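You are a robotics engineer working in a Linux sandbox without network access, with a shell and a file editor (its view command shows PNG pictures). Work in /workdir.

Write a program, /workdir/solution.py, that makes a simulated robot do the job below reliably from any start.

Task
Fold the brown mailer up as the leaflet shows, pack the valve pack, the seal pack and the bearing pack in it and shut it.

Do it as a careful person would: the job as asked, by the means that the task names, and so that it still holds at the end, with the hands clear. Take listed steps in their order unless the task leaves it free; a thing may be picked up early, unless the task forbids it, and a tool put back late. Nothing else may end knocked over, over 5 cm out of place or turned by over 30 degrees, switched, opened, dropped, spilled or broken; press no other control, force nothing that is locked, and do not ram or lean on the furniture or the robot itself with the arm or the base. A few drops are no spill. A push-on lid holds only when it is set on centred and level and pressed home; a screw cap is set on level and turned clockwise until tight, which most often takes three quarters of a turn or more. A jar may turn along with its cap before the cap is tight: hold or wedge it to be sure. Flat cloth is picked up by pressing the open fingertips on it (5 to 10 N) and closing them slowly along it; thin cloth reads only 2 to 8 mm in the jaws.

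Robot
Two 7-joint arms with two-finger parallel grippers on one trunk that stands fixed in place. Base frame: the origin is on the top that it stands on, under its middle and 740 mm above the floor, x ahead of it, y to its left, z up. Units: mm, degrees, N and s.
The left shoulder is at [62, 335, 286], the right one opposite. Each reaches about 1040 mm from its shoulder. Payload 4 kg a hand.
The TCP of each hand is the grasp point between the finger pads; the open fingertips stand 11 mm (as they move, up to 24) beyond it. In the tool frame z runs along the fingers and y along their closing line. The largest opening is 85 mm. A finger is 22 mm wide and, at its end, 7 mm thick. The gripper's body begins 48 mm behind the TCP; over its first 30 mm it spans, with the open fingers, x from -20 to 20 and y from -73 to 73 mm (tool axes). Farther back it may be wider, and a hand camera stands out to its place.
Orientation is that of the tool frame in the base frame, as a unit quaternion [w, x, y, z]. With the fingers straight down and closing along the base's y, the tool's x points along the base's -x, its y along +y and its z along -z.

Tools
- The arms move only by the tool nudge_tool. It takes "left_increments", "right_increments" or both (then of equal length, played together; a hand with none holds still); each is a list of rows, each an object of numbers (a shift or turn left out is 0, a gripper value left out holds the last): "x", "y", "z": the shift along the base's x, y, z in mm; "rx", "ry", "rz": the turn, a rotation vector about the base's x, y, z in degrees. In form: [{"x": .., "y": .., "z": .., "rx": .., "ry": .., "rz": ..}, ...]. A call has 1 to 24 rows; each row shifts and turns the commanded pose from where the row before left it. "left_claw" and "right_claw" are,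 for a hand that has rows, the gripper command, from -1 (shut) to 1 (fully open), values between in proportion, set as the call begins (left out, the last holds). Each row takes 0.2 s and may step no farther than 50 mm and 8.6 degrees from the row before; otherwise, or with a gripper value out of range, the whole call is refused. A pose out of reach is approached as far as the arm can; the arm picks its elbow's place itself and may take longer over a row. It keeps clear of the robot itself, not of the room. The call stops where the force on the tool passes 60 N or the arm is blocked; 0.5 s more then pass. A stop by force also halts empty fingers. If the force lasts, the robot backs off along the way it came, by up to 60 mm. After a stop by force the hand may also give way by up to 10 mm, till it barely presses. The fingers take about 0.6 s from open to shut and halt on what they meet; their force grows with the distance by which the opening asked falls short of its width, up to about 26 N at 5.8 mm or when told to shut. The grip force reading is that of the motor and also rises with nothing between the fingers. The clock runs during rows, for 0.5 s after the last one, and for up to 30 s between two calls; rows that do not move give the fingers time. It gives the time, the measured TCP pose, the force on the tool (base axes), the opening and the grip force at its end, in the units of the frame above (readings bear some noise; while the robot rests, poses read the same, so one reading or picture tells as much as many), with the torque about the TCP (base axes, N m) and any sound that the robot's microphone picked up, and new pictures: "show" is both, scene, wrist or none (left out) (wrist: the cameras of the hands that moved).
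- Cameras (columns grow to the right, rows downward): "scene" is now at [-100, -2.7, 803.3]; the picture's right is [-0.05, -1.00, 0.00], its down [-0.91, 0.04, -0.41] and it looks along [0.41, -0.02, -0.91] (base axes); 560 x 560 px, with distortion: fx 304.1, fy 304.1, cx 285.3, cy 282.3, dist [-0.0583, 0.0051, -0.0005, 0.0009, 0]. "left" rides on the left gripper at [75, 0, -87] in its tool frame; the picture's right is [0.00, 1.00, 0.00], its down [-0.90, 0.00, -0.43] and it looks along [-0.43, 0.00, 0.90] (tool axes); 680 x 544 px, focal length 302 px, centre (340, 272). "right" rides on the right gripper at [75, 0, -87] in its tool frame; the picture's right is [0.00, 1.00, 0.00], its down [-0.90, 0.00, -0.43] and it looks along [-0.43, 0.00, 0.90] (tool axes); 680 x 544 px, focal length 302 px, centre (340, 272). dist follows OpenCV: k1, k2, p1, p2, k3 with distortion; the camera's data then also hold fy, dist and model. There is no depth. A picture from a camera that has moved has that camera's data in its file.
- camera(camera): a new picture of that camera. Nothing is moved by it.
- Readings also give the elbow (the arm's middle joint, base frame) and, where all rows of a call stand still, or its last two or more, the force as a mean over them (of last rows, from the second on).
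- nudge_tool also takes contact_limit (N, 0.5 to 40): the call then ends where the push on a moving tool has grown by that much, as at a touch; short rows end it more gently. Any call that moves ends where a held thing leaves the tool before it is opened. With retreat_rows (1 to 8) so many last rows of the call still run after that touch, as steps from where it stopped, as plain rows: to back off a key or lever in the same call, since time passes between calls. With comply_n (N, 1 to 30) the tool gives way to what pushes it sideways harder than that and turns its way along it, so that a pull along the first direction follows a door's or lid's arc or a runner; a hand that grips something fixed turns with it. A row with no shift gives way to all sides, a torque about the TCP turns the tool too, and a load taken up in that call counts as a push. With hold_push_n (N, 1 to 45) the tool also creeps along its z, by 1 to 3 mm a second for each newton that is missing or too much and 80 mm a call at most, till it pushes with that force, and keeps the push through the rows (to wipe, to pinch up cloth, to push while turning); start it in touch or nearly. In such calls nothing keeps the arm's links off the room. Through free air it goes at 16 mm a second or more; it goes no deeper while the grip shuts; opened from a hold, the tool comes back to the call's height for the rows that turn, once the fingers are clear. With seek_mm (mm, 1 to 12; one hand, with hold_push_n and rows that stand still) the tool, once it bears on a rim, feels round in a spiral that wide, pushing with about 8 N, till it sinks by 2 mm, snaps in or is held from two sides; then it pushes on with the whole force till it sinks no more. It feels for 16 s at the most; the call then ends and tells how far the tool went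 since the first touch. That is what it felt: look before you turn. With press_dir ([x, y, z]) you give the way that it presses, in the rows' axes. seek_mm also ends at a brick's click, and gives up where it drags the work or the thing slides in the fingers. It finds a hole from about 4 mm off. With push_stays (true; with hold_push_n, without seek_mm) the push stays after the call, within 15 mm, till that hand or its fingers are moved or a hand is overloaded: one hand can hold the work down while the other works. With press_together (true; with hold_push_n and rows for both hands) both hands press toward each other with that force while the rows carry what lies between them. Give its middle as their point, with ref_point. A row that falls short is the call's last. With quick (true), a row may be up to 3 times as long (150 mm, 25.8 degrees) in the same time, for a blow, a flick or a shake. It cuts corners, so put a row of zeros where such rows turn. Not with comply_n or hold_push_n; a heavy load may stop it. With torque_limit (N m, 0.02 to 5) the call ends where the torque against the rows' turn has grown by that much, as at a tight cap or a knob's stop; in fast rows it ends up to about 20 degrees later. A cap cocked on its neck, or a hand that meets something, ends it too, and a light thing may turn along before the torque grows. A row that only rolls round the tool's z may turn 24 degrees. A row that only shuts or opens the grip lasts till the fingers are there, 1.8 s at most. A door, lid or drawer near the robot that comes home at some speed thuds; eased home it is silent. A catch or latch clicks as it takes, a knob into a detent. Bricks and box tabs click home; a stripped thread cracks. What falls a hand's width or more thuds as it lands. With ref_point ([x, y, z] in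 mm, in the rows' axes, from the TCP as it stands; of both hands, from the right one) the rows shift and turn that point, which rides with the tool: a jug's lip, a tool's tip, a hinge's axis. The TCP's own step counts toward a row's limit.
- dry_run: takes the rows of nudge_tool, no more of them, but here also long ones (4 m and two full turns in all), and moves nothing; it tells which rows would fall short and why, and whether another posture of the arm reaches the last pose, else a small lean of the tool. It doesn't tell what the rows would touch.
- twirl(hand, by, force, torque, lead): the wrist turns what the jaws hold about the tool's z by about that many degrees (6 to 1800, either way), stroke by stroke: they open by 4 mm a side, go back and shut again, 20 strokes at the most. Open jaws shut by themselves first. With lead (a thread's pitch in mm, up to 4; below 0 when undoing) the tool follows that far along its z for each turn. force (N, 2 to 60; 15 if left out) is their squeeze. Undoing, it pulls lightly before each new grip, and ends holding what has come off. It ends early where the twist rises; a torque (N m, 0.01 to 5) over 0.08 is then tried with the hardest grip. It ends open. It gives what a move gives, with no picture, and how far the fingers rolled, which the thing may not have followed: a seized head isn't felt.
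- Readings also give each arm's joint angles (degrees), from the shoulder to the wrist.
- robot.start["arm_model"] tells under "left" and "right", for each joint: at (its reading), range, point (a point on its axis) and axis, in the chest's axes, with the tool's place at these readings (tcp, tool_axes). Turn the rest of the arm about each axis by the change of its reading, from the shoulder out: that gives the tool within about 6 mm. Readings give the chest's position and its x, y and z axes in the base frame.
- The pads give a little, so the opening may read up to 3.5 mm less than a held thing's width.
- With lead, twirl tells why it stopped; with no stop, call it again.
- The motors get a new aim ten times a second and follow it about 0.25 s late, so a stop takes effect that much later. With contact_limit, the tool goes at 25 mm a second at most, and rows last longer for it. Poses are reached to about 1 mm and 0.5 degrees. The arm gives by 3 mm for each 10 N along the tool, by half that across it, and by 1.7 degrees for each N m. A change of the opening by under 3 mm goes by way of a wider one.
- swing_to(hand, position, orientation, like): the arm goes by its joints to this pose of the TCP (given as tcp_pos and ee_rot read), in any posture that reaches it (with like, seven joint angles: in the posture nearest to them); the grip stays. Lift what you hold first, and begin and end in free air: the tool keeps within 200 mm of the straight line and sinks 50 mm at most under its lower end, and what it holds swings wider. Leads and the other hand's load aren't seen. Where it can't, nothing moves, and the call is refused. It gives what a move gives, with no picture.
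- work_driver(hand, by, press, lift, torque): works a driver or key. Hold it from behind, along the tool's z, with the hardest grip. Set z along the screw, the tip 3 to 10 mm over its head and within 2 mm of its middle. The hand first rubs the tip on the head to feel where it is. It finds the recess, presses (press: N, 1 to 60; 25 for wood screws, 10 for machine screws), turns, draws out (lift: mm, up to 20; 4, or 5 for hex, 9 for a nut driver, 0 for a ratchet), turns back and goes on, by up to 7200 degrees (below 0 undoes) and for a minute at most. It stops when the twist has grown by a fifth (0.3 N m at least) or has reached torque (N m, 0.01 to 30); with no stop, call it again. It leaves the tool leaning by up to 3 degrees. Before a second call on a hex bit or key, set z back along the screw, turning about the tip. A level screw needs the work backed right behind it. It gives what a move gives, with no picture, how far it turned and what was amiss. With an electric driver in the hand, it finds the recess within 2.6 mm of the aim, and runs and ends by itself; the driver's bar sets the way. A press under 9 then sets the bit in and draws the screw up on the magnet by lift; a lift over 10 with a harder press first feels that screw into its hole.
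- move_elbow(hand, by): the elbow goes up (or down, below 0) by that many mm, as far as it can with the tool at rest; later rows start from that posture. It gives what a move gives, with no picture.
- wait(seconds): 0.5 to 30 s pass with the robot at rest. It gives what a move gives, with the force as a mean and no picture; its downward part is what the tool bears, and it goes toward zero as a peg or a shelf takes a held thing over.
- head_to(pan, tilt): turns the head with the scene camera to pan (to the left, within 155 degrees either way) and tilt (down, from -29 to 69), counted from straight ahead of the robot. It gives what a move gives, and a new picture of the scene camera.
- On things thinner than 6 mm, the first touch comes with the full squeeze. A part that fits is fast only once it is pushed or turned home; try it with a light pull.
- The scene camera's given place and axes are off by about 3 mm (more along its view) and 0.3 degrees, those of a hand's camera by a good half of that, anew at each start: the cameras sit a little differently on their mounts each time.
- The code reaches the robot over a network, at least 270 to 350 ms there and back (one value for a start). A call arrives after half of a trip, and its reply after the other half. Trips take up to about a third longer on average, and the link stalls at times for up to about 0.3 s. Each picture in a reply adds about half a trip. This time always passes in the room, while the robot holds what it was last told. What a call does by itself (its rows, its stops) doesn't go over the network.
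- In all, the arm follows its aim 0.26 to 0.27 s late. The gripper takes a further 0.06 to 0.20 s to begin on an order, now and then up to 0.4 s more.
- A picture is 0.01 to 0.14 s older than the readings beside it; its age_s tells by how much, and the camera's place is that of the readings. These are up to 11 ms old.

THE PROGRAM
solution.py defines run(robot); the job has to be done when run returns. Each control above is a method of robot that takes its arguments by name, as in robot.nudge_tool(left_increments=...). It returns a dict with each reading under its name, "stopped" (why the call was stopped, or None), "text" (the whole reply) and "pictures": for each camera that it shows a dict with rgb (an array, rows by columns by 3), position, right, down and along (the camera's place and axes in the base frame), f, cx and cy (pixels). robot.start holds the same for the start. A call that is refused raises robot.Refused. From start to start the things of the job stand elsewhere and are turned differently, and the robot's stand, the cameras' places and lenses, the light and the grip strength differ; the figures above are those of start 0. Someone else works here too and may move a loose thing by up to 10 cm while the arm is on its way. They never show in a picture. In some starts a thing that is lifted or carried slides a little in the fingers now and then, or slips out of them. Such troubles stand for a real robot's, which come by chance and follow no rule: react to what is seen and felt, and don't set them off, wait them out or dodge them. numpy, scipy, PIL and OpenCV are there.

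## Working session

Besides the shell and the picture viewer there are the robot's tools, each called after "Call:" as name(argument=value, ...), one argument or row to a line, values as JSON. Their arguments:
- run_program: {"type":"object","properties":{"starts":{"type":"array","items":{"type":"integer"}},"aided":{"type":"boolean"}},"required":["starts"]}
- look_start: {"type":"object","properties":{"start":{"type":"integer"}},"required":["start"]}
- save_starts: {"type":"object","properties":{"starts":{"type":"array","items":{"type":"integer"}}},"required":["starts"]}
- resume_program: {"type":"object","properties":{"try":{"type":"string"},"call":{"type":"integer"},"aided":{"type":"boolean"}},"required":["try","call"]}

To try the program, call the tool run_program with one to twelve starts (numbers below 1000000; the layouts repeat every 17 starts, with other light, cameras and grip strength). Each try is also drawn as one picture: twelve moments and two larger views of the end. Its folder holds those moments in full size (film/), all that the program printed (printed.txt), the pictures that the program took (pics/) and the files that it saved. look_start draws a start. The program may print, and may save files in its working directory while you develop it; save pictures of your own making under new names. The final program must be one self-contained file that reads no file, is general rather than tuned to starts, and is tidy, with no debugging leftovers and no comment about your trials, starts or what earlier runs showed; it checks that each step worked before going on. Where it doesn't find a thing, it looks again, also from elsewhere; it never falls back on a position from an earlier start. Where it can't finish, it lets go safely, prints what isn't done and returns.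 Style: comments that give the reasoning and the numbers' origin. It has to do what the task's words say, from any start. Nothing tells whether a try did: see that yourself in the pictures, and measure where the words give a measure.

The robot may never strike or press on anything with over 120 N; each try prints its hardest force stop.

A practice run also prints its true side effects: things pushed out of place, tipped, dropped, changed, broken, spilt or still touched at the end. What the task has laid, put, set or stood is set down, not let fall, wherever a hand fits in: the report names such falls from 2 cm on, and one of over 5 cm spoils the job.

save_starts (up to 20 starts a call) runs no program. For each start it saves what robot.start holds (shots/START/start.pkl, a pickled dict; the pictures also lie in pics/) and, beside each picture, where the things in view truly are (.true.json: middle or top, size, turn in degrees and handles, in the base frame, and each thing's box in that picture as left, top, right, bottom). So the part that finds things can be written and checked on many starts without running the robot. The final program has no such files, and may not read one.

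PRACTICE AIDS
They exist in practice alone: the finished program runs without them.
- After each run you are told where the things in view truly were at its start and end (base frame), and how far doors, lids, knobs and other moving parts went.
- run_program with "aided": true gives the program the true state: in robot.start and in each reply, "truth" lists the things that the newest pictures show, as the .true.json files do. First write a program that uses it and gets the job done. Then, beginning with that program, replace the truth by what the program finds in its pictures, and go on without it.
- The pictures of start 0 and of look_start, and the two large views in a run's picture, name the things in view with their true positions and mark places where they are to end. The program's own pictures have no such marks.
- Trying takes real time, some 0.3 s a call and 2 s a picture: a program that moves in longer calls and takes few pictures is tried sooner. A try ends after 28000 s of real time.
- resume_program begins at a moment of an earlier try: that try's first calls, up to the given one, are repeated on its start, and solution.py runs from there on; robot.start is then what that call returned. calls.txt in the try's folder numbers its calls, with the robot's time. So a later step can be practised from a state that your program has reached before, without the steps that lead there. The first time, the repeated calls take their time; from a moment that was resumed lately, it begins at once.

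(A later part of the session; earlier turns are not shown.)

Call:
run_program(
  starts=[153,154,156,158,159,160,162,163,165,166,167,169],
)

```text
start 153: the program ran to its end; ended at 834 s after 448 calls; force stops 0; side effects: none; picture: runs/064_start153/film.png
truly, at the start (base frame, mm): brown mailer middle [254.0, -21.0, 2.0], turned 82.0 degrees; valve pack middle [294.0, -363.0, 10.0], turned 155.0 degrees; brown mailer inside top [250.0, -20.0, 3.0], turned 82.0 degrees; seal pack middle [110.0, -218.0, 9.0], turned 10.0 degrees; bearing pack middle [166.0, 316.0, 9.0], turned 117.0 degrees; brown mailer right front ear middle [370.0, 98.0, 2.0], turned to -0.0 degrees (shut 90.0, open 0.0); brown mailer front wall middle [351.0, -35.0, 2.0], turned to 0.0 degrees (shut 90.0, open 0.0); brown mailer left front ear middle [330.0, -168.0, 2.0], turned to -0.0 degrees (shut 90.0, open 0.0); brown mailer right outer wall middle [275.0, 118.0, 2.0], turned to 0.0 degrees (shut 90.0, open 0.0); brown mailer right wall top middle [280.0, 152.0, 2.0], turned to 0.0 degrees (shut 90.0, open 0.0); brown mailer right inner wall middle [285.0, 186.0, 2.0], turned to 0.0 degrees (shut 90.0, open 0.0); brown mailer left inner wall middle [223.0, -228.0, 2.0], turned to 0.0 degrees (shut 90.0, open 0.0); brown mailer left wall top middle [228.0, -194.0, 2.0], turned to 0.0 degrees (shut 90.0, open 0.0); brown mailer left outer wall middle [233.0, -159.0, 2.0], turned to 0.0 degrees (shut 90.0, open 0.0); brown mailer right back ear middle [178.0, 127.0, 2.0], turned to 0.0 degrees (shut 90.0, open 0.0); brown mailer back wall middle [157.0, -6.0, 2.0], turned to -0.0 degrees (shut 90.0, open 0.0)
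truly, at the end (base frame, mm): brown mailer right wall top middle [336.0, 110.0, 64.0], turned to 91.7 degrees (shut 90.0, open 0.0); brown mailer left wall top middle [336.0, -101.0, 64.0], turned to 92.2 degrees (shut 90.0, open 0.0); brown mailer right outer wall middle [336.0, 113.0, 33.0], turned to 89.6 degrees (shut 90.0, open 0.0); brown mailer right inner wall middle [336.0, 106.0, 33.0], turned to 87.6 degrees (shut 90.0, open 0.0); brown mailer left outer wall middle [336.0, -104.0, 33.0], turned to 89.6 degrees (shut 90.0, open 0.0); brown mailer left lid wing middle [335.0, -90.0, 39.0], turned to 96.4 degrees (shut 90.0, open 0.0); brown mailer left inner wall middle [336.0, -97.0, 33.0], turned to 87.2 degrees (shut 90.0, open 0.0); brown mailer lid middle [334.0, 4.0, 62.0], turned to 92.5 degrees (shut 90.0, open 0.0); brown mailer front wall middle [402.0, 4.0, 33.0], turned to 90.8 degrees (shut 90.0, open 0.0); brown mailer tuck flap middle [399.0, 4.0, 32.0], turned to 87.0 degrees (shut 90.0, open 0.0); brown mailer back wall middle [270.0, 4.0, 33.0], turned to 89.5 degrees (shut 90.0, open 0.0)
truly, parts that move: brown mailer right front ear turns from 90 (shut) to 0 (open) degrees: -0 at the start, -3.8 to 144 on the way, 89.6 at the end; brown mailer front wall turns from 90 (shut) to 0 (open) degrees: 0 at the start, -39 to 136.5 on the way, 90.8 at the end; brown mailer left front ear turns from 90 (shut) to 0 (open) degrees: -0 at the start, -3.8 to 148.9 on the way, 90 at the end; brown mailer right outer wall turns from 90 (shut) to 0 (open) degrees: 0 at the start, -1.6 to 95.3 on the way, 89.6 at the end; brown mailer right wall top turns from 90 (shut) to 0 (open) degrees: 0 at the start, -1.5 to 93.9 on the way, 91.7 at the end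; brown mailer right inner wall turns from 90 (shut) to 0 (open) degrees: 0 at the start, 0 to 138.4 on the way, 87.6 at the end; brown mailer left inner wall turns from 90 (shut) to 0 (open) degrees: 0 at the start, 0 to 137.4 on the way, 87.2 at the end; brown mailer left wall top turns from 90 (shut) to 0 (open) degrees: 0 at the start, -1.3 to 94 on the way, 92.2 at the end
fold_wing_1 fold_wing_-1 bend_tuck_folding push_lid shut !!(stopped in row 2 (left hand): the force on the too)@427 shut stand_back [448 833s] cpu 84

start 154: the program ran to its end; ended at 892 s after 476 calls; force stops 0; side effects: none; picture: runs/064_start154/film.png
truly, at the start (base frame, mm): brown mailer middle [286.0, 82.0, 2.0], turned 69.0 degrees; valve pack middle [308.0, -263.0, 10.0], turned 145.0 degrees; brown mailer inside top [282.0, 84.0, 3.0], turned 69.0 degrees; seal pack middle [124.0, -247.0, 9.0], turned -170.0 degrees; bearing pack middle [226.0, 462.0, 9.0], turned -44.0 degrees; brown mailer left front ear middle [327.0, -79.0, 2.0], turned to -0.0 degrees (shut 90.0, open 0.0); brown mailer front wall middle [377.0, 46.0, 2.0], turned to 0.0 degrees (shut 90.0, open 0.0); brown mailer right front ear middle [426.0, 172.0, 2.0], turned to -0.0 degrees (shut 90.0, open 0.0); brown mailer right inner wall middle [363.0, 277.0, 2.0], turned to 0.0 degrees (shut 90.0, open 0.0); brown mailer right wall top middle [350.0, 245.0, 2.0], turned to 0.0 degrees (shut 90.0, open 0.0); brown mailer right outer wall middle [337.0, 213.0, 2.0], turned to 0.0 degrees (shut 90.0, open 0.0); brown mailer left outer wall middle [235.0, -48.0, 2.0], turned to 0.0 degrees (shut 90.0, open 0.0); brown mailer left wall top middle [222.0, -80.0, 2.0], turned to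 0.0 degrees (shut 90.0, open 0.0); brown mailer left inner wall middle [210.0, -112.0, 2.0], turned to 0.0 degrees (shut 90.0, open 0.0); brown mailer right back ear middle [246.0, 243.0, 2.0], turned to 0.0 degrees (shut 90.0, open 0.0); brown mailer left back ear middle [147.0, -8.0, 2.0], turned to 0.0 degrees (shut 90.0, open 0.0)
truly, at the end (base frame, mm): brown mailer middle [339.0, 2.0, 2.0], turned 89.0 degrees; brown mailer right wall top middle [341.0, 107.0, 64.0], turned to 91.9 degrees (shut 90.0, open 0.0); brown mailer left wall top middle [337.0, -104.0, 64.0], turned to 92.2 degrees (shut 90.0, open 0.0); brown mailer right front ear middle [379.0, 106.0, 33.0], turned to 89.6 degrees (shut 90.0, open 0.0); brown mailer left front ear middle [375.0, -104.0, 33.0], turned to 89.6 degrees (shut 90.0, open 0.0); brown mailer right outer wall middle [341.0, 110.0, 33.0], turned to 89.5 degrees (shut 90.0, open 0.0); brown mailer right lid wing middle [336.0, 98.0, 39.0], turned to 92.1 degrees (shut 90.0, open 0.0); brown mailer right inner wall middle [341.0, 103.0, 33.0], turned to 87.5 degrees (shut 90.0, open 0.0); brown mailer left outer wall middle [337.0, -107.0, 33.0], turned to 89.5 degrees (shut 90.0, open 0.0); brown mailer left lid wing middle [333.0, -94.0, 39.0], turned to 92.6 degrees (shut 90.0, open 0.0); brown mailer left inner wall middle [337.0, -100.0, 33.0], turned to 87.2 degrees (shut 90.0, open 0.0); brown mailer right back ear middle [303.0, 107.0, 34.0], turned to 89.6 degrees (shut 90.0, open 0.0); brown mailer lid middle [334.0, 2.0, 62.0], turned to 95.4 degrees (shut 90.0, open 0.0); brown mailer front wall middle [407.0, 0.0, 33.0], turned to 88.1 degrees (shut 90.0, open 0.0); brown mailer tuck flap middle [401.0, 1.0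, 32.0], turned to 83.6 degrees (shut 90.0, open 0.0); brown mailer back wall middle [271.0, 3.0, 33.0], turned to 86.6 degrees (shut 90.0, open 0.0)
truly, parts that move: brown mailer left front ear turns from 90 (shut) to 0 (open) degrees: -0 at the start, -4.3 to 143.6 on the way, 89.6 at the end; brown mailer front wall turns from 90 (shut) to 0 (open) degrees: 0 at the start, -38.5 to 136.8 on the way, 88.1 at the end; brown mailer right front ear turns from 90 (shut) to 0 (open) degrees: -0 at the start, -4.3 to 143.6 on the way, 89.6 at the end; brown mailer right inner wall turns from 90 (shut) to 0 (open) degrees: 0 at the start, 0 to 139.4 on the way, 87.5 at the end; brown mailer right wall top turns from 90 (shut) to 0 (open) degrees: 0 at the start, -1.5 to 94.2 on the way, 91.9 at the end; brown mailer right outer wall turns from 90 (shut) to 0 (open) degrees: 0 at the start, -1.7 to 92.3 on the way, 89.5 at the end; brown mailer left outer wall turns from 90 (shut) to 0 (open) degrees: 0 at the start, -1.6 to 96.1 on the way, 89.5 at the end; brown mailer left wall top turns from 90 (shut) to 0 (open) degrees: 0 at the start, -1.4 to 94.3 on the way, 92.2 at the end
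carry_seal_berths carry_bearing_berths fold_wing_1 fold_wing_-1 bend_tuck_folding push_lid shut stand_back [476 891s] cpu 85

start 156: the program ran to its end; ended at 1007 s after 562 calls; force stops 0; side effects: none; picture: runs/064_start156/film.png
truly, at the start (base frame, mm): brown mailer middle [221.0, 333.0, 2.0], turned 111.0 degrees; valve pack middle [210.0, -64.0, 10.0], turned 154.0 degrees; brown mailer inside top [218.0, 331.0, 3.0], turned 111.0 degrees; seal pack middle [130.0, 55.0, 9.0], turned 161.0 degrees; bearing pack middle [66.0, 654.0, 9.0], turned 27.0 degrees; brown mailer left inner wall middle [297.0, 138.0, 2.0], turned to 0.0 degrees (shut 90.0, open 0.0); brown mailer left wall top middle [285.0, 170.0, 2.0], turned to 0.0 degrees (shut 90.0, open 0.0); brown mailer front wall middle [312.0, 368.0, 2.0], turned to 0.0 degrees (shut 90.0, open 0.0); brown mailer left outer wall middle [272.0, 202.0, 2.0], turned to 0.0 degrees (shut 90.0, open 0.0); brown mailer right front ear middle [262.0, 493.0, 2.0], turned to -0.0 degrees (shut 90.0, open 0.0); brown mailer left front ear middle [360.0, 242.0, 2.0], turned to -0.0 degrees (shut 90.0, open 0.0); brown mailer left back ear middle [180.0, 172.0, 2.0], turned to 0.0 degrees (shut 90.0, open 0.0); brown mailer left lid wing middle [83.0, 149.0, 2.0], turned to 0.0 degrees (shut 90.0, open 0.0)
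truly, at the end (base frame, mm): brown mailer right wall top middle [327.0, 130.0, 64.0], turned to 92.1 degrees (shut 90.0, open 0.0); brown mailer left wall top middle [360.0, -78.0, 64.0], turned to 92.3 degrees (shut 90.0, open 0.0); brown mailer right outer wall middle [326.0, 133.0, 33.0], turned to 89.6 degrees (shut 90.0, open 0.0); brown mailer right lid wing middle [326.0, 119.0, 39.0], turned to 95.6 degrees (shut 90.0, open 0.0); brown mailer right inner wall middle [327.0, 126.0, 33.0], turned to 87.3 degrees (shut 90.0, open 0.0); brown mailer left outer wall middle [360.0, -81.0, 33.0], turned to 89.6 degrees (shut 90.0, open 0.0); brown mailer left inner wall middle [359.0, -74.0, 33.0], turned to 87.1 degrees (shut 90.0, open 0.0); brown mailer left lid wing middle [356.0, -67.0, 39.0], turned to 97.2 degrees (shut 90.0, open 0.0); brown mailer front wall middle [408.0, 36.0, 33.0], turned to 90.9 degrees (shut 90.0, open 0.0); brown mailer lid middle [340.0, 26.0, 62.0], turned to 93.3 degrees (shut 90.0, open 0.0); brown mailer tuck flap middle [405.0, 36.0, 32.0], turned to 86.0 degrees (shut 90.0, open 0.0); brown mailer back wall middle [277.0, 16.0, 33.0], turned to 88.7 degrees (shut 90.0, open 0.0)
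truly, parts that move: brown mailer left inner wall turns from 90 (shut) to 0 (open) degrees: 0 at the start, 0 to 139.8 on the way, 87.1 at the end; brown mailer left wall top turns from 90 (shut) to 0 (open) degrees: 0 at the start, -1.5 to 94.4 on the way, 92.3 at the end; brown mailer front wall turns from 90 (shut) to 0 (open) degrees: 0 at the start, -37.8 to 137.1 on the way, 90.9 at the end; brown mailer left outer wall turns from 90 (shut) to 0 (open) degrees: 0 at the start, -1.7 to 97.4 on the way, 89.6 at the end; brown mailer right front ear turns from 90 (shut) to 0 (open) degrees: -0 at the start, -4.8 to 140.9 on the way, 89.6 at the end; brown mailer left front ear turns from 90 (shut) to 0 (open) degrees: -0 at the start, -4.8 to 147.2 on the way, 90 at the end; brown mailer left back ear turns from 90 (shut) to 0 (open) degrees: 0 at the start, 0 to 152.1 on the way, 90 at the end; brown mailer left lid wing turns from 90 (shut) to 0 (open) degrees: 0 at the start, -0.9 to 162.7 on the way, 97.2 at the end
carry_seal_berths carry_bearing_berths fold_wing_1 fold_wing_-1 bend_tuck_folding push_lid shut stand_back [562 1007s] cpu 94

start 158: the program ran to its end; ended at 944 s after 501 calls; force stops 0; side effects: none; picture: runs/064_start158/film.png
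truly, at the start (base frame, mm): brown mailer middle [253.0, 398.0, 2.0], turned -160.0 degrees; valve pack middle [508.0, 626.0, 10.0], turned -87.0 degrees; brown mailer inside top [254.0, 394.0, 3.0], turned -160.0 degrees; seal pack middle [574.0, 382.0, 9.0], turned -91.0 degrees; bearing pack middle [90.0, 158.0, 9.0], turned 1.0 degrees; leaflet middle [526.0, 15.0, 133.0], turned -129.0 degrees; brown mailer tuck flap middle [351.0, 128.0, 2.0], turned to -0.0 degrees (shut 90.0, open 0.0); brown mailer left inner wall middle [450.0, 469.0, 2.0], turned to 0.0 degrees (shut 90.0, open 0.0); brown mailer left front ear middle [347.0, 535.0, 2.0], turned to -0.0 degrees (shut 90.0, open 0.0); brown mailer left wall top middle [417.0, 457.0, 2.0], turned to 0.0 degrees (shut 90.0, open 0.0); brown mailer left outer wall middle [385.0, 445.0, 2.0], turned to 0.0 degrees (shut 90.0, open 0.0); brown mailer lid middle [319.0, 215.0, 2.0], turned to -0.0 degrees (shut 90.0, open 0.0); brown mailer right lid wing middle [206.0, 173.0, 2.0], turned to 0.0 degrees (shut 90.0, open 0.0); brown mailer left lid wing middle [433.0, 254.0, 2.0], turned to 0.0 degrees (shut 90.0, open 0.0); brown mailer left back ear middle [413.0, 353.0, 2.0], turned to 0.0 degrees (shut 90.0, open 0.0); brown mailer front wall middle [220.0, 490.0, 2.0], turned to 0.0 degrees (shut 90.0, open 0.0)
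truly, at the end (base frame, mm): brown mailer middle [304.0, 234.0, 2.0], turned 74.0 degrees; brown mailer front wall middle [369.0, 216.0, 33.0], turned to 87.5 degrees (shut 90.0, open 0.0); brown mailer lid middle [304.0, 235.0, 62.0], turned to 90.8 degrees (shut 90.0, open 0.0); leaflet middle [526.0, 15.0, 133.0], turned -129.0 degrees; brown mailer right wall top middle [333.0, 336.0, 64.0], turned to 92.4 degrees (shut 90.0, open 0.0); brown mailer tuck flap middle [366.0, 217.0, 32.0], turned to 88.8 degrees (shut 90.0, open 0.0); brown mailer right lid wing middle [331.0, 326.0, 39.0], turned to 94.8 degrees (shut 90.0, open 0.0); brown mailer right inner wall middle [332.0, 332.0, 33.0], turned to 86.9 degrees (shut 90.0, open 0.0); brown mailer right outer wall middle [334.0, 339.0, 33.0], turned to 89.6 degrees (shut 90.0, open 0.0); brown mailer left wall top middle [275.0, 133.0, 64.0], turned to 92.0 degrees (shut 90.0, open 0.0); brown mailer left front ear middle [312.0, 123.0, 33.0], turned to 89.6 degrees (shut 90.0, open 0.0); brown mailer left lid wing middle [279.0, 145.0, 39.0], turned to 99.2 degrees (shut 90.0, open 0.0); brown mailer left inner wall middle [276.0, 137.0, 33.0], turned to 87.4 degrees (shut 90.0, open 0.0); brown mailer left outer wall middle [274.0, 130.0, 33.0], turned to 89.6 degrees (shut 90.0, open 0.0); brown mailer back wall middle [241.0, 253.0, 33.0], turned to 91.2 degrees (shut 90.0, open 0.0)
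truly, parts that move: brown mailer tuck flap turns from 90 (shut) to 0 (open) degrees: -0 at the start, -0.3 to 114.5 on the way, 88.8 at the end; brown mailer left inner wall turns from 90 (shut) to 0 (open) degrees: 0 at the start, 0 to 137.9 on the way, 87.4 at the end; brown mailer left front ear turns from 90 (shut) to 0 (open) degrees: -0 at the start, -5.1 to 141.8 on the way, 89.6 at the end; brown mailer left wall top turns from 90 (shut) to 0 (open) degrees: 0 at the start, -1.6 to 94.5 on the way, 92 at the end; brown mailer left outer wall turns from 90 (shut) to 0 (open) degrees: 0 at the start, 0 to 95.9 on the way, 89.6 at the end; brown mailer lid turns from 90 (shut) to 0 (open) degrees: -0 at the start, -18.6 to 90.8 on the way, 90.8 at the end; brown mailer right lid wing turns from 90 (shut) to 0 (open) degrees: 0 at the start, -2.1 to 158.9 on the way, 94.8 at the end; brown mailer left lid wing turns from 90 (shut) to 0 (open) degrees: 0 at the start, -0.8 to 166.1 on the way, 99.2 at the end
fold_wing_-1 bend_tuck_folding push_lid !!(the arms find no way to work together)@450 drag push_lid shut stand_back [501 944s] cpu 103

start 159: the program ran to its end; ended at 1053 s after 547 calls; force stops 0; side effects: none; picture: runs/064_start159/film.png
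truly, at the start (base frame, mm): brown mailer middle [128.0, -138.0, 2.0], turned -92.0 degrees; valve pack middle [91.0, 211.0, 10.0], turned 97.0 degrees; brown mailer inside top [132.0, -139.0, 3.0], turned -92.0 degrees; seal pack middle [377.0, 52.0, 9.0], turned 171.0 degrees; bearing pack middle [250.0, -430.0, 9.0], turned 32.0 degrees; brown mailer left lid wing middle [328.0, -24.0, 2.0], turned to 0.0 degrees (shut 90.0, open 0.0); leaflet middle [572.0, -74.0, 133.0], turned -90.0 degrees; brown mailer tuck flap middle [415.0, -148.0, 2.0], turned to -0.0 degrees (shut 90.0, open 0.0); brown mailer lid middle [322.0, -145.0, 2.0], turned to -0.0 degrees (shut 90.0, open 0.0); brown mailer left back ear middle [229.0, -7.0, 2.0], turned to 0.0 degrees (shut 90.0, open 0.0); brown mailer back wall middle [226.0, -142.0, 2.0], turned to -0.0 degrees (shut 90.0, open 0.0); brown mailer right lid wing middle [320.0, -265.0, 2.0], turned to 0.0 degrees (shut 90.0, open 0.0); brown mailer left outer wall middle [133.0, 2.0, 2.0], turned to 0.0 degrees (shut 90.0, open 0.0); brown mailer left wall top middle [134.0, 36.0, 2.0], turned to 0.0 degrees (shut 90.0, open 0.0); brown mailer left inner wall middle [135.0, 71.0, 2.0], turned to 0.0 degrees (shut 90.0, open 0.0); brown mailer right back ear middle [220.0, -276.0, 2.0], turned to 0.0 degrees (shut 90.0, open 0.0)
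truly, at the end (base frame, mm): brown mailer middle [301.0, 3.0, 2.0], turned 91.0 degrees; leaflet middle [572.0, -74.0, 133.0], turned -90.0 degrees; brown mailer right wall top middle [299.0, 109.0, 64.0], turned to 91.6 degrees (shut 90.0, open 0.0); brown mailer left wall top middle [302.0, -102.0, 64.0], turned to 92.0 degrees (shut 90.0, open 0.0); brown mailer left front ear middle [339.0, -101.0, 32.0], turned to 89.6 degrees (shut 90.0, open 0.0); brown mailer right outer wall middle [299.0, 112.0, 33.0], turned to 89.6 degrees (shut 90.0, open 0.0); brown mailer left outer wall middle [302.0, -105.0, 33.0], turned to 89.6 degrees (shut 90.0, open 0.0); brown mailer right inner wall middle [299.0, 105.0, 33.0], turned to 87.7 degrees (shut 90.0, open 0.0); brown mailer right lid wing middle [295.0, 97.0, 39.0], turned to 98.2 degrees (shut 90.0, open 0.0); brown mailer left inner wall middle [302.0, -98.0, 33.0], turned to 87.3 degrees (shut 90.0, open 0.0); brown mailer left lid wing middle [298.0, -91.0, 39.0], turned to 96.8 degrees (shut 90.0, open 0.0); brown mailer right back ear middle [261.0, 108.0, 33.0], turned to 89.6 degrees (shut 90.0, open 0.0); brown mailer front wall middle [367.0, 4.0, 33.0], turned to 90.5 degrees (shut 90.0, open 0.0); brown mailer tuck flap middle [362.0, 4.0, 32.0], turned to 84.2 degrees (shut 90.0, open 0.0); brown mailer lid middle [296.0, 3.0, 62.0], turned to 94.9 degrees (shut 90.0, open 0.0); brown mailer back wall middle [233.0, 2.0, 33.0], turned to 87.1 degrees (shut 90.0, open 0.0)
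truly, parts that move: brown mailer left lid wing turns from 90 (shut) to 0 (open) degrees: 0 at the start, -0.8 to 162.1 on the way, 96.8 at the end; brown mailer tuck flap turns from 90 (shut) to 0 (open) degrees: -0 at the start, -0.5 to 107 on the way, 84.2 at the end; brown mailer lid turns from 90 (shut) to 0 (open) degrees: -0 at the start, -14.6 to 95 on the way, 94.9 at the end; brown mailer left back ear turns from 90 (shut) to 0 (open) degrees: 0 at the start, 0 to 151.3 on the way, 90 at the end; brown mailer back wall turns from 90 (shut) to 0 (open) degrees: -0 at the start, -0 to 137.6 on the way, 87.1 at the end; brown mailer right lid wing turns from 90 (shut) to 0 (open) degrees: 0 at the start, -3.1 to 164.3 on the way, 98.2 at the end; brown mailer left outer wall turns from 90 (shut) to 0 (open) degrees: 0 at the start, -0.2 to 94.8 on the way, 89.6 at the end; brown mailer left wall top turns from 90 (shut) to 0 (open) degrees: 0 at the start, -1.4 to 93.8 on the way, 92 at the end
carry_seal_berths carry_bearing_berths fold_wing_1 fold_wing_-1 bend_tuck_folding push_lid shut stand_back [547 1053s] cpu 189

start 160: the program ran to its end; ended at 1002 s after 526 calls; force stops 0; side effects: none; picture: runs/064_start160/film.png
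truly, at the start (base frame, mm): brown mailer middle [198.0, 139.0, 2.0], turned 110.0 degrees; valve pack middle [143.0, -157.0, 10.0], turned 176.0 degrees; brown mailer inside top [194.0, 137.0, 3.0], turned 110.0 degrees; seal pack middle [272.0, -175.0, 9.0], turned 134.0 degrees; bearing pack middle [249.0, 392.0, 9.0], turned -139.0 degrees; brown mailer left front ear middle [335.0, 46.0, 2.0], turned to -0.0 degrees (shut 90.0, open 0.0); brown mailer left wall top middle [259.0, -25.0, 2.0], turned to 0.0 degrees (shut 90.0, open 0.0); brown mailer left inner wall middle [271.0, -57.0, 2.0], turned to 0.0 degrees (shut 90.0, open 0.0); brown mailer left outer wall middle [247.0, 8.0, 2.0], turned to 0.0 degrees (shut 90.0, open 0.0); brown mailer front wall middle [289.0, 173.0, 2.0], turned to 0.0 degrees (shut 90.0, open 0.0); brown mailer left back ear middle [154.0, -21.0, 2.0], turned to 0.0 degrees (shut 90.0, open 0.0); brown mailer back wall middle [106.0, 105.0, 2.0], turned to 0.0 degrees (shut 90.0, open 0.0); brown mailer right front ear middle [241.0, 299.0, 2.0], turned to -0.0 degrees (shut 90.0, open 0.0); brown mailer left lid wing middle [56.0, -43.0, 2.0], turned to 0.0 degrees (shut 90.0, open 0.0); brown mailer right outer wall middle [149.0, 270.0, 2.0], turned to 0.0 degrees (shut 90.0, open 0.0); brown mailer lid middle [15.0, 71.0, 2.0], turned to -0.0 degrees (shut 90.0, open 0.0)
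truly, at the end (base frame, mm): brown mailer middle [336.0, -5.0, 2.0], turned 91.0 degrees; brown mailer inside top [332.0, -6.0, 3.0], turned 91.0 degrees; brown mailer left wall top middle [337.0, -111.0, 64.0], turned to 91.7 degrees (shut 90.0, open 0.0); brown mailer right wall top middle [335.0, 100.0, 64.0], turned to 92.0 degrees (shut 90.0, open 0.0); brown mailer left front ear middle [375.0, -110.0, 33.0], turned to 89.6 degrees (shut 90.0, open 0.0); brown mailer left outer wall middle [338.0, -114.0, 33.0], turned to 89.5 degrees (shut 90.0, open 0.0); brown mailer left inner wall middle [337.0, -107.0, 33.0], turned to 87.6 degrees (shut 90.0, open 0.0); brown mailer left lid wing middle [333.0, -101.0, 39.0], turned to 94.5 degrees (shut 90.0, open 0.0); brown mailer right outer wall middle [335.0, 103.0, 33.0], turned to 89.5 degrees (shut 90.0, open 0.0); brown mailer right inner wall middle [335.0, 96.0, 33.0], turned to 87.4 degrees (shut 90.0, open 0.0); brown mailer right lid wing middle [331.0, 89.0, 39.0], turned to 95.5 degrees (shut 90.0, open 0.0); brown mailer lid middle [331.0, -6.0, 62.0], turned to 95.6 degrees (shut 90.0, open 0.0); brown mailer front wall middle [404.0, -5.0, 33.0], turned to 88.2 degrees (shut 90.0, open 0.0); brown mailer tuck flap middle [398.0, -5.0, 32.0], turned to 83.5 degrees (shut 90.0, open 0.0); brown mailer back wall middle [268.0, -6.0, 33.0], turned to 86.4 degrees (shut 90.0, open 0.0)
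truly, parts that move: brown mailer left front ear turns from 90 (shut) to 0 (open) degrees: -0 at the start, -3.7 to 144.4 on the way, 89.6 at the end; brown mailer left wall top turns from 90 (shut) to 0 (open) degrees: 0 at the start, -1.7 to 94.4 on the way, 91.7 at the end; brown mailer left inner wall turns from 90 (shut) to 0 (open) degrees: 0 at the start, 0 to 140.4 on the way, 87.6 at the end; brown mailer left outer wall turns from 90 (shut) to 0 (open) degrees: 0 at the start, -1.7 to 93.6 on the way, 89.5 at the end; brown mailer front wall turns from 90 (shut) to 0 (open) degrees: 0 at the start, -38.8 to 136.4 on the way, 88.2 at the end; brown mailer left back ear turns from 90 (shut) to 0 (open) degrees: 0 at the start, -0.7 to 149.1 on the way, 89.6 at the end; brown mailer back wall turns from 90 (shut) to 0 (open) degrees: 0 at the start, 0 to 137.4 on the way, 86.4 at the end; brown mailer right front ear turns from 90 (shut) to 0 (open) degrees: -0 at the start, -3.7 to 139.8 on the way, 89.6 at the end
carry_seal_berths carry_bearing_berths fold_wing_1 fold_wing_-1 bend_tuck_folding push_lid shut stand_back [526 1002s] cpu 84

start 162: the program ran to its end; ended at 728 s after 406 calls; force stops 0; side effects: none; picture: runs/064_start162/film.png
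truly, at the start (base frame, mm): brown mailer middle [157.0, -6.0, 2.0], turned 109.0 degrees; valve pack middle [289.0, -363.0, 10.0], turned 142.0 degrees; brown mailer inside top [153.0, -7.0, 3.0], turned 109.0 degrees; seal pack middle [184.0, -382.0, 9.0], turned 93.0 degrees; bearing pack middle [291.0, 244.0, 9.0], turned -39.0 degrees; brown mailer front wall middle [249.0, 27.0, 2.0], turned to 0.0 degrees (shut 90.0, open 0.0); brown mailer left front ear middle [293.0, -101.0, 2.0], turned to -0.0 degrees (shut 90.0, open 0.0); brown mailer right front ear middle [203.0, 153.0, 2.0], turned to -0.0 degrees (shut 90.0, open 0.0); brown mailer left outer wall middle [203.0, -138.0, 2.0], turned to 0.0 degrees (shut 90.0, open 0.0); brown mailer left inner wall middle [226.0, -203.0, 2.0], turned to 0.0 degrees (shut 90.0, open 0.0); brown mailer left wall top middle [215.0, -171.0, 2.0], turned to 0.0 degrees (shut 90.0, open 0.0); brown mailer right outer wall middle [110.0, 126.0, 2.0], turned to 0.0 degrees (shut 90.0, open 0.0)
truly, at the end (base frame, mm): brown mailer middle [341.0, 1.0, 2.0], turned 90.0 degrees; valve pack middle [341.0, -54.0, 13.0], turned -179.0 degrees; brown mailer inside top [337.0, 1.0, 3.0], turned 90.0 degrees; seal pack middle [343.0, 58.0, 12.0], turned 180.0 degrees; bearing pack middle [330.0, 285.0, 9.0], turned 5.0 degrees; brown mailer right lid wing middle [277.0, 121.0, 131.0], turned to -1.4 degrees (shut 90.0, open 0.0); brown mailer left lid wing middle [278.0, -120.0, 131.0], turned to -0.9 degrees (shut 90.0, open 0.0); brown mailer right wall top middle [341.0, 106.0, 65.0], turned to 90.6 degrees (shut 90.0, open 0.0); brown mailer left wall top middle [342.0, -104.0, 64.0], turned to 91.6 degrees (shut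 90.0, open 0.0); brown mailer right front ear middle [377.0, 107.0, 32.0], turned to 89.6 degrees (shut 90.0, open 0.0); brown mailer tuck flap middle [282.0, 1.0, 222.0], turned to 0.5 degrees (shut 90.0, open 0.0); brown mailer right outer wall middle [341.0, 110.0, 33.0], turned to 89.6 degrees (shut 90.0, open 0.0); brown mailer right inner wall middle [341.0, 103.0, 33.0], turned to 88.7 degrees (shut 90.0, open 0.0); brown mailer left outer wall middle [342.0, -107.0, 33.0], turned to 89.6 degrees (shut 90.0, open 0.0); brown mailer left inner wall middle [342.0, -100.0, 33.0], turned to 87.8 degrees (shut 90.0, open 0.0); brown mailer lid middle [278.0, 1.0, 129.0], turned to 2.5 degrees (shut 90.0, open 0.0)
truly, parts that move: brown mailer front wall turns from 90 (shut) to 0 (open) degrees: 0 at the start, -38.6 to 135.4 on the way, 89.9 at the end; brown mailer left front ear turns from 90 (shut) to 0 (open) degrees: -0 at the start, -2 to 147.5 on the way, 89.6 at the end; brown mailer right front ear turns from 90 (shut) to 0 (open) degrees: -0 at the start, -2 to 139.6 on the way, 89.6 at the end; brown mailer left outer wall turns from 90 (shut) to 0 (open) degrees: 0 at the start, -1.7 to 93.3 on the way, 89.6 at the end; brown mailer left inner wall turns from 90 (shut) to 0 (open) degrees: 0 at the start, 0 to 139.7 on the way, 87.8 at the end; brown mailer left wall top turns from 90 (shut) to 0 (open) degrees: 0 at the start, -1.5 to 92.9 on the way, 91.6 at the end; brown mailer right outer wall turns from 90 (shut) to 0 (open) degrees: 0 at the start, -1.7 to 96.4 on the way, 89.6 at the end; brown mailer left back ear turns from 90 (shut) to 0 (open) degrees: 0 at the start, -0.7 to 151.9 on the way, 86.6 at the end
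Stopped: the fingers caught something on their way. Not done: pack the three packs; fold the lid's wings and tuck flap; shut the lid.
roll_-1 carry_valve_berths carry_seal_berths carry_seal_spare_places carry_seal_berths carry_bearing_berths carry_bearing_spare_places stand_back [406 728s] cpu 79

start 163: the program ran to its end; ended at 1252 s after 711 calls; force stops 0; side effects: none; picture: runs/064_start163/film.png
truly, at the start (base frame, mm): brown mailer middle [186.0, -153.0, 2.0], turned -85.0 degrees; valve pack middle [43.0, 184.0, 10.0], turned -46.0 degrees; brown mailer inside top [189.0, -153.0, 3.0], turned -85.0 degrees; seal pack middle [245.0, 156.0, 9.0], turned 175.0 degrees; bearing pack middle [254.0, -447.0, 9.0], turned -15.0 degrees; brown mailer left lid wing middle [370.0, -16.0, 2.0], turned to 0.0 degrees (shut 90.0, open 0.0); brown mailer lid middle [379.0, -136.0, 2.0], turned to -0.0 degrees (shut 90.0, open 0.0); brown mailer left back ear middle [270.0, -10.0, 2.0], turned to 0.0 degrees (shut 90.0, open 0.0); brown mailer tuck flap middle [472.0, -128.0, 2.0], turned to -0.0 degrees (shut 90.0, open 0.0); brown mailer back wall middle [283.0, -145.0, 2.0], turned to -0.0 degrees (shut 90.0, open 0.0); brown mailer left outer wall middle [173.0, -14.0, 2.0], turned to 0.0 degrees (shut 90.0, open 0.0); brown mailer right lid wing middle [392.0, -256.0, 2.0], turned to 0.0 degrees (shut 90.0, open 0.0); leaflet middle [602.0, -231.0, 133.0], turned -93.0 degrees; brown mailer left wall top middle [170.0, 21.0, 2.0], turned to 0.0 degrees (shut 90.0, open 0.0); brown mailer left inner wall middle [167.0, 55.0, 2.0], turned to 0.0 degrees (shut 90.0, open 0.0); brown mailer right back ear middle [294.0, -279.0,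 2.0], turned to 0.0 degrees (shut 90.0, open 0.0)
truly, at the end (base frame, mm): brown mailer middle [341.0, -1.0, 2.0], turned 90.0 degrees; valve pack middle [344.0, -57.0, 13.0], turned 0.0 degrees; brown mailer inside top [337.0, -1.0, 3.0], turned 90.0 degrees; seal pack middle [91.0, 248.0, 9.0], turned 109.0 degrees; bearing pack middle [254.0, -447.0, 9.0], turned -15.0 degrees; leaflet middle [602.0, -231.0, 133.0], turned -93.0 degrees; brown mailer left lid wing middle [274.0, -121.0, 131.0], turned to -1.0 degrees (shut 90.0, open 0.0); brown mailer right lid wing middle [274.0, 120.0, 131.0], turned to -1.4 degrees (shut 90.0, open 0.0); brown mailer left wall top middle [341.0, -106.0, 64.0], turned to 92.7 degrees (shut 90.0, open 0.0); brown mailer right wall top middle [341.0, 104.0, 64.0], turned to 92.9 degrees (shut 90.0, open 0.0); brown mailer tuck flap middle [275.0, -1.0, 222.0], turned to 0.1 degrees (shut 90.0, open 0.0); brown mailer left outer wall middle [341.0, -109.0, 33.0], turned to 89.6 degrees (shut 90.0, open 0.0); brown mailer right outer wall middle [341.0, 108.0, 33.0], turned to 89.6 degrees (shut 90.0, open 0.0); brown mailer right inner wall middle [341.0, 101.0, 33.0], turned to 86.5 degrees (shut 90.0, open 0.0); brown mailer lid middle [274.0, -1.0, 129.0], turned to 1.9 degrees (shut 90.0, open 0.0); brown mailer front wall middle [407.0, -1.0, 33.0], turned to 90.7 degrees (shut 90.0, open 0.0)
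truly, parts that move: brown mailer left lid wing turns from 90 (shut) to 0 (open) degrees: 0 at the start, -1 to 0.7 on the way, -1 at the end; brown mailer lid turns from 90 (shut) to 0 (open) degrees: -0 at the start, -0 to 4.4 on the way, 1.9 at the end; brown mailer left back ear turns from 90 (shut) to 0 (open) degrees: 0 at the start, -0.7 to 151 on the way, 85.6 at the end; brown mailer tuck flap turns from 90 (shut) to 0 (open) degrees: -0 at the start, -0 to 0.2 on the way, 0.1 at the end; brown mailer back wall turns from 90 (shut) to 0 (open) degrees: -0 at the start, -0.1 to 137.1 on the way, 88.8 at the end; brown mailer left outer wall turns from 90 (shut) to 0 (open) degrees: 0 at the start, -1.4 to 95.1 on the way, 89.6 at the end; brown mailer right lid wing turns from 90 (shut) to 0 (open) degrees: 0 at the start, -2.8 to 0.9 on the way, -1.4 at the end; brown mailer left wall top turns from 90 (shut) to 0 (open) degrees: 0 at the start, -1.3 to 94 on the way, 92.7 at the end
Stopped: the seal pack could not be brought into the box. Not done: pack the three packs; fold the lid's wings and tuck flap; shut the lid.
!!(the seal pack was lost from sight)@678 carry_seal_berths carry_seal_spare_places !!(the seal pack was lost from sight)@694 carry_seal_berths carry_seal_spare_places !!(the seal pack was lost from sight)@710 stand_back [711 1252s] cpu 185

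start 165: the program ran to its end; ended at 929 s after 512 calls; force stops 0; side effects: none; picture: runs/064_start165/film.png
truly, at the start (base frame, mm): brown mailer middle [265.0, -62.0, 2.0], turned 105.0 degrees; valve pack middle [279.0, -392.0, 10.0], turned 102.0 degrees; brown mailer inside top [262.0, -63.0, 3.0], turned 105.0 degrees; seal pack middle [171.0, -310.0, 9.0], turned 112.0 degrees; bearing pack middle [71.0, 183.0, 9.0], turned 96.0 degrees; brown mailer front wall middle [360.0, -36.0, 2.0], turned to 0.0 degrees (shut 90.0, open 0.0); brown mailer left front ear middle [394.0, -167.0, 2.0], turned to -0.0 degrees (shut 90.0, open 0.0); brown mailer left inner wall middle [320.0, -264.0, 2.0], turned to 0.0 degrees (shut 90.0, open 0.0); brown mailer right front ear middle [324.0, 94.0, 2.0], turned to -0.0 degrees (shut 90.0, open 0.0); brown mailer left wall top middle [311.0, -231.0, 2.0], turned to 0.0 degrees (shut 90.0, open 0.0); brown mailer left outer wall middle [302.0, -197.0, 2.0], turned to 0.0 degrees (shut 90.0, open 0.0)
truly, at the end (base frame, mm): brown mailer middle [338.0, -2.0, 2.0], turned 91.0 degrees; brown mailer left wall top middle [340.0, -107.0, 64.0], turned to 92.7 degrees (shut 90.0, open 0.0); brown mailer right wall top middle [337.0, 103.0, 64.0], turned to 91.6 degrees (shut 90.0, open 0.0); brown mailer left front ear middle [376.0, -107.0, 32.0], turned to 89.6 degrees (shut 90.0, open 0.0); brown mailer right front ear middle [373.0, 103.0, 32.0], turned to 89.6 degrees (shut 90.0, open 0.0); brown mailer left outer wall middle [340.0, -111.0, 33.0], turned to 89.6 degrees (shut 90.0, open 0.0); brown mailer right outer wall middle [337.0, 106.0, 33.0], turned to 89.6 degrees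 (shut 90.0, open 0.0); brown mailer left inner wall middle [340.0, -104.0, 33.0], turned to 86.7 degrees (shut 90.0, open 0.0); brown mailer left lid wing middle [335.0, -96.0, 39.0], turned to 99.1 degrees (shut 90.0, open 0.0); brown mailer right inner wall middle [337.0, 99.0, 33.0], turned to 87.8 degrees (shut 90.0, open 0.0); brown mailer right lid wing middle [333.0, 93.0, 39.0], turned to 94.5 degrees (shut 90.0, open 0.0); brown mailer right back ear middle [298.0, 102.0, 33.0], turned to 89.6 degrees (shut 90.0, open 0.0); brown mailer lid middle [333.0, -2.0, 62.0], turned to 95.1 degrees (shut 90.0, open 0.0); brown mailer front wall middle [404.0, -1.0, 33.0], turned to 90.4 degrees (shut 90.0, open 0.0); brown mailer tuck flap middle [400.0, -1.0, 32.0], turned to 84.1 degrees (shut 90.0, open 0.0); brown mailer back wall middle [270.0, -3.0, 33.0], turned to 86.9 degrees (shut 90.0, open 0.0)
truly, parts that move: brown mailer front wall turns from 90 (shut) to 0 (open) degrees: 0 at the start, -38.9 to 136.4 on the way, 90.4 at the end; brown mailer left front ear turns from 90 (shut) to 0 (open) degrees: -0 at the start, -3.6 to 144.8 on the way, 89.6 at the end; brown mailer left inner wall turns from 90 (shut) to 0 (open) degrees: 0 at the start, 0 to 137.8 on the way, 86.7 at the end; brown mailer right front ear turns from 90 (shut) to 0 (open) degrees: -0 at the start, -3.6 to 142.9 on the way, 89.6 at the end; brown mailer left wall top turns from 90 (shut) to 0 (open) degrees: 0 at the start, -1.2 to 94.5 on the way, 92.7 at the end; brown mailer left outer wall turns from 90 (shut) to 0 (open) degrees: 0 at the start, -2 to 96.8 on the way, 89.6 at the end; brown mailer left back ear turns from 90 (shut) to 0 (open) degrees: 0 at the start, -0.6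 to 152 on the way, 90 at the end; brown mailer right inner wall turns from 90 (shut) to 0 (open) degrees: 0 at the start, 0 to 138.1 on the way, 87.8 at the end
!!(the bearing pack is not in the hand)@405 carry_bearing_berths fold_wing_1 fold_wing_-1 bend_tuck_folding push_lid shut stand_back [512 929s] cpu 94

start 166: the program ran to its end; ended at 939 s after 504 calls; force stops 0; side effects: none; picture: runs/064_start166/film.png
truly, at the start (base frame, mm): brown mailer middle [244.0, 449.0, 2.0], turned -147.0 degrees; valve pack middle [528.0, 603.0, 10.0], turned -179.0 degrees; brown mailer inside top [246.0, 446.0, 3.0], turned -147.0 degrees; seal pack middle [533.0, 455.0, 9.0], turned 157.0 degrees; bearing pack middle [167.0, 127.0, 9.0], turned -71.0 degrees; brown mailer left back ear middle [409.0, 441.0, 2.0], turned to 0.0 degrees (shut 90.0, open 0.0); brown mailer left wall top middle [391.0, 544.0, 2.0], turned to 0.0 degrees (shut 90.0, open 0.0); brown mailer left outer wall middle [361.0, 525.0, 2.0], turned to 0.0 degrees (shut 90.0, open 0.0); brown mailer left lid wing middle [451.0, 350.0, 2.0], turned to 0.0 degrees (shut 90.0, open 0.0); brown mailer left inner wall middle [420.0, 562.0, 2.0], turned to 0.0 degrees (shut 90.0, open 0.0); brown mailer back wall middle [297.0, 367.0, 2.0], turned to -0.0 degrees (shut 90.0, open 0.0); leaflet middle [591.0, 112.0, 133.0], turned -123.0 degrees; brown mailer lid middle [349.0, 286.0, 2.0], turned to -0.0 degrees (shut 90.0, open 0.0); brown mailer left front ear middle [305.0, 604.0, 2.0], turned to -0.0 degrees (shut 90.0, open 0.0); brown mailer tuck flap middle [399.0, 208.0, 2.0], turned to -0.0 degrees (shut 90.0, open 0.0); brown mailer front wall middle [191.0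, 532.0, 2.0], turned to 0.0 degrees (shut 90.0, open 0.0)
truly, at the end (base frame, mm): brown mailer middle [335.0, 236.0, 2.0], turned 66.0 degrees; brown mailer right wall top middle [379.0, 332.0, 64.0], turned to 91.7 degrees (shut 90.0, open 0.0); brown mailer lid middle [335.0, 237.0, 62.0], turned to 91.5 degrees (shut 90.0, open 0.0); brown mailer front wall middle [396.0, 209.0, 33.0], turned to 89.8 degrees (shut 90.0, open 0.0); brown mailer right lid wing middle [374.0, 323.0, 39.0], turned to 96.1 degrees (shut 90.0, open 0.0); leaflet middle [591.0, 112.0, 133.0], turned -123.0 degrees; brown mailer right inner wall middle [377.0, 329.0, 33.0], turned to 87.6 degrees (shut 90.0, open 0.0); brown mailer right outer wall middle [380.0, 335.0, 33.0], turned to 89.6 degrees (shut 90.0, open 0.0); brown mailer left wall top middle [292.0, 141.0, 64.0], turned to 92.5 degrees (shut 90.0, open 0.0); brown mailer left lid wing middle [296.0, 151.0, 39.0], turned to 96.8 degrees (shut 90.0, open 0.0); brown mailer back wall middle [275.0, 264.0, 33.0], turned to 90.5 degrees (shut 90.0, open 0.0); brown mailer left inner wall middle [294.0, 144.0, 33.0], turned to 86.9 degrees (shut 90.0, open 0.0); brown mailer left outer wall middle [291.0, 138.0, 33.0], turned to 89.6 degrees (shut 90.0, open 0.0)
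truly, parts that move: brown mailer left back ear turns from 90 (shut) to 0 (open) degrees: 0 at the start, 0 to 146.8 on the way, 89.6 at the end; brown mailer left wall top turns from 90 (shut) to 0 (open) degrees: 0 at the start, -1.1 to 94.2 on the way, 92.5 at the end; brown mailer left outer wall turns from 90 (shut) to 0 (open) degrees: 0 at the start, -0.2 to 94.4 on the way, 89.6 at the end; brown mailer left lid wing turns from 90 (shut) to 0 (open) degrees: 0 at the start, -0.9 to 162 on the way, 96.8 at the end; brown mailer left inner wall turns from 90 (shut) to 0 (open) degrees: 0 at the start, 0 to 140.4 on the way, 86.9 at the end; brown mailer back wall turns from 90 (shut) to 0 (open) degrees: -0 at the start, -0 to 137.7 on the way, 90.5 at the end; brown mailer lid turns from 90 (shut) to 0 (open) degrees: -0 at the start, -12.7 to 91.5 on the way, 91.5 at the end; brown mailer left front ear turns from 90 (shut) to 0 (open) degrees: -0 at the start, -2.6 to 146.4 on the way, 89.6 at the end
carry_seal_berths carry_bearing_berths fold_wing_1 fold_wing_-1 bend_tuck_folding push_lid shut stand_back [504 939s] cpu 101

start 167: the program ran to its end; ended at 829 s after 460 calls; force stops 0; side effects: none; picture: runs/064_start167/film.png
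truly, at the start (base frame, mm): brown mailer middle [245.0, -114.0, 2.0], turned 55.0 degrees; valve pack middle [237.0, -383.0, 10.0], turned 180.0 degrees; brown mailer inside top [241.0, -112.0, 3.0], turned 55.0 degrees; seal pack middle [339.0, -372.0, 9.0], turned -25.0 degrees; bearing pack middle [117.0, 215.0, 9.0], turned 73.0 degrees; brown mailer right front ear middle [402.0, -60.0, 2.0], turned to -0.0 degrees (shut 90.0, open 0.0); brown mailer right outer wall middle [326.0, 0.0, 2.0], turned to 0.0 degrees (shut 90.0, open 0.0); brown mailer front wall middle [324.0, -171.0, 2.0], turned to 0.0 degrees (shut 90.0, open 0.0); brown mailer right wall top middle [346.0, 28.0, 2.0], turned to 0.0 degrees (shut 90.0, open 0.0); brown mailer right inner wall middle [366.0, 56.0, 2.0], turned to 0.0 degrees (shut 90.0, open 0.0); brown mailer left front ear middle [245.0, -280.0, 2.0], turned to -0.0 degrees (shut 90.0, open 0.0); brown mailer right back ear middle [244.0, 52.0, 2.0], turned to 0.0 degrees (shut 90.0, open 0.0); brown mailer back wall middle [165.0, -57.0, 2.0], turned to -0.0 degrees (shut 90.0, open 0.0)
truly, at the end (base frame, mm): brown mailer middle [336.0, 4.0, 2.0], turned 91.0 degrees; brown mailer right wall top middle [335.0, 109.0, 64.0], turned to 92.3 degrees (shut 90.0, open 0.0); brown mailer left wall top middle [337.0, -101.0, 64.0], turned to 92.3 degrees (shut 90.0, open 0.0); brown mailer left front ear middle [373.0, -101.0, 31.0], turned to 89.6 degrees (shut 90.0, open 0.0); brown mailer right outer wall middle [335.0, 113.0, 33.0], turned to 89.6 degrees (shut 90.0, open 0.0); brown mailer right inner wall middle [335.0, 106.0, 33.0], turned to 87.0 degrees (shut 90.0, open 0.0); brown mailer left outer wall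 middle [337.0, -104.0, 33.0], turned to 89.6 degrees (shut 90.0, open 0.0); brown mailer right lid wing middle [329.0, 99.0, 39.0], turned to 95.6 degrees (shut 90.0, open 0.0); brown mailer left inner wall middle [337.0, -97.0, 33.0], turned to 87.0 degrees (shut 90.0, open 0.0); brown mailer left lid wing middle [331.0, -90.0, 39.0], turned to 98.0 degrees (shut 90.0, open 0.0); brown mailer right back ear middle [296.0, 109.0, 34.0], turned to 89.6 degrees (shut 90.0, open 0.0); brown mailer lid middle [330.0, 4.0, 62.0], turned to 96.2 degrees (shut 90.0, open 0.0); brown mailer front wall middle [402.0, 5.0, 33.0], turned to 90.9 degrees (shut 90.0, open 0.0); brown mailer tuck flap middle [397.0, 5.0, 32.0], turned to 82.9 degrees (shut 90.0, open 0.0); brown mailer back wall middle [267.0, 3.0, 33.0], turned to 85.8 degrees (shut 90.0, open 0.0)
truly, parts that move: brown mailer right front ear turns from 90 (shut) to 0 (open) degrees: -0 at the start, -4.8 to 143.3 on the way, 89.6 at the end; brown mailer right outer wall turns from 90 (shut) to 0 (open) degrees: 0 at the start, -1.7 to 95 on the way, 89.6 at the end; brown mailer front wall turns from 90 (shut) to 0 (open) degrees: 0 at the start, -39.2 to 137.1 on the way, 90.9 at the end; brown mailer right wall top turns from 90 (shut) to 0 (open) degrees: 0 at the start, -1.5 to 94.5 on the way, 92.3 at the end; brown mailer right inner wall turns from 90 (shut) to 0 (open) degrees: 0 at the start, 0 to 138.2 on the way, 87 at the end; brown mailer left front ear turns from 90 (shut) to 0 (open) degrees: -0 at the start, -4.8 to 144.7 on the way, 89.6 at the end; brown mailer right back ear turns from 90 (shut) to 0 (open) degrees: 0 at the start, -0.7 to 149.9 on the way, 89.6 at the end; brown mailer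 back wall turns from 90 (shut) to 0 (open) degrees: -0 at the start, -0 to 137.5 on the way, 85.8 at the end
carry_bearing_berths fold_wing_1 fold_wing_-1 bend_tuck_folding push_lid shut shut stand_back [460 829s] cpu 80

start 169: the program ran to its end; ended at 881 s after 469 calls; force stops 0; side effects: none; picture: runs/064_start169/film.png
truly, at the start (base frame, mm): brown mailer middle [249.0, -282.0, 2.0], turned 110.0 degrees; valve pack middle [200.0, -694.0, 10.0], turned 46.0 degrees; brown mailer inside top [245.0, -284.0, 3.0], turned 110.0 degrees; seal pack middle [29.0, -637.0, 9.0], turned 75.0 degrees; bearing pack middle [257.0, 51.0, 9.0], turned 77.0 degrees; brown mailer right front ear middle [293.0, -122.0, 2.0], turned to -0.0 degrees (shut 90.0, open 0.0); brown mailer right inner wall middle [176.0, -86.0, 2.0], turned to 0.0 degrees (shut 90.0, open 0.0); brown mailer right wall top middle [188.0, -118.0, 2.0], turned to 0.0 degrees (shut 90.0, open 0.0); brown mailer right outer wall middle [200.0, -151.0, 2.0], turned to 0.0 degrees (shut 90.0, open 0.0); brown mailer front wall middle [341.0, -248.0, 2.0], turned to 0.0 degrees (shut 90.0, open 0.0); brown mailer left inner wall middle [322.0, -478.0, 2.0], turned to 0.0 degrees (shut 90.0, open 0.0); brown mailer left wall top middle [310.0, -446.0, 2.0], turned to 0.0 degrees (shut 90.0, open 0.0); brown mailer left outer wall middle [298.0, -414.0, 2.0], turned to 0.0 degrees (shut 90.0, open 0.0); brown mailer left front ear middle [386.0, -375.0, 2.0], turned to -0.0 degrees (shut 90.0, open 0.0); brown mailer left back ear middle [205.0, -442.0, 2.0], turned to 0.0 degrees (shut 90.0, open 0.0); brown mailer right back ear middle [111.0, -189.0, 2.0], turned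 to 0.0 degrees (shut 90.0, open 0.0)
truly, at the end (base frame, mm): brown mailer middle [339.0, 0.0, 2.0], turned 90.0 degrees; brown mailer right wall top middle [339.0, 105.0, 64.0], turned to 92.1 degrees (shut 90.0, open 0.0); brown mailer left wall top middle [339.0, -105.0, 64.0], turned to 92.3 degrees (shut 90.0, open 0.0); brown mailer right front ear middle [375.0, 105.0, 31.0], turned to 89.6 degrees (shut 90.0, open 0.0); brown mailer left front ear middle [376.0, -105.0, 31.0], turned to 89.6 degrees (shut 90.0, open 0.0); brown mailer right outer wall middle [339.0, 109.0, 33.0], turned to 89.6 degrees (shut 90.0, open 0.0); brown mailer left outer wall middle [339.0, -108.0, 33.0], turned to 89.6 degrees (shut 90.0, open 0.0); brown mailer right inner wall middle [339.0, 102.0, 33.0], turned to 87.2 degrees (shut 90.0, open 0.0); brown mailer right lid wing middle [334.0, 95.0, 39.0], turned to 95.0 degrees (shut 90.0, open 0.0); brown mailer left inner wall middle [339.0, -101.0, 33.0], turned to 87.0 degrees (shut 90.0, open 0.0); brown mailer left lid wing middle [335.0, -94.0, 39.0], turned to 97.0 degrees (shut 90.0, open 0.0); brown mailer right back ear middle [300.0, 105.0, 34.0], turned to 89.6 degrees (shut 90.0, open 0.0); brown mailer lid middle [334.0, 0.0, 62.0], turned to 95.5 degrees (shut 90.0, open 0.0); brown mailer front wall middle [405.0, 0.0, 33.0], turned to 90.9 degrees (shut 90.0, open 0.0); brown mailer tuck flap middle [400.0, 0.0, 32.0], turned to 83.6 degrees (shut 90.0, open 0.0); brown mailer back wall middle [271.0, 0.0, 33.0], turned to 86.5 degrees (shut 90.0, open 0.0)
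truly, parts that move: brown mailer right front ear turns from 90 (shut) to 0 (open) degrees: -0 at the start, -5 to 143 on the way, 89.6 at the end; brown mailer right inner wall turns from 90 (shut) to 0 (open) degrees: 0 at the start, 0 to 140 on the way, 87.2 at the end; brown mailer right wall top turns from 90 (shut) to 0 (open) degrees: 0 at the start, -1.4 to 94.2 on the way, 92.1 at the end; brown mailer right outer wall turns from 90 (shut) to 0 (open) degrees: 0 at the start, -1.8 to 96.1 on the way, 89.6 at the end; brown mailer front wall turns from 90 (shut) to 0 (open) degrees: 0 at the start, -38.6 to 137.2 on the way, 90.9 at the end; brown mailer left inner wall turns from 90 (shut) to 0 (open) degrees: 0 at the start, 0 to 139.5 on the way, 87 at the end; brown mailer left wall top turns from 90 (shut) to 0 (open) degrees: 0 at the start, -1.4 to 94.1 on the way, 92.3 at the end; brown mailer left outer wall turns from 90 (shut) to 0 (open) degrees: 0 at the start, -1.6 to 94.5 on the way, 89.6 at the end
carry_seal_berths carry_bearing_berths fold_wing_1 fold_wing_-1 bend_tuck_folding push_lid shut stand_back [469 881s] cpu 75
```

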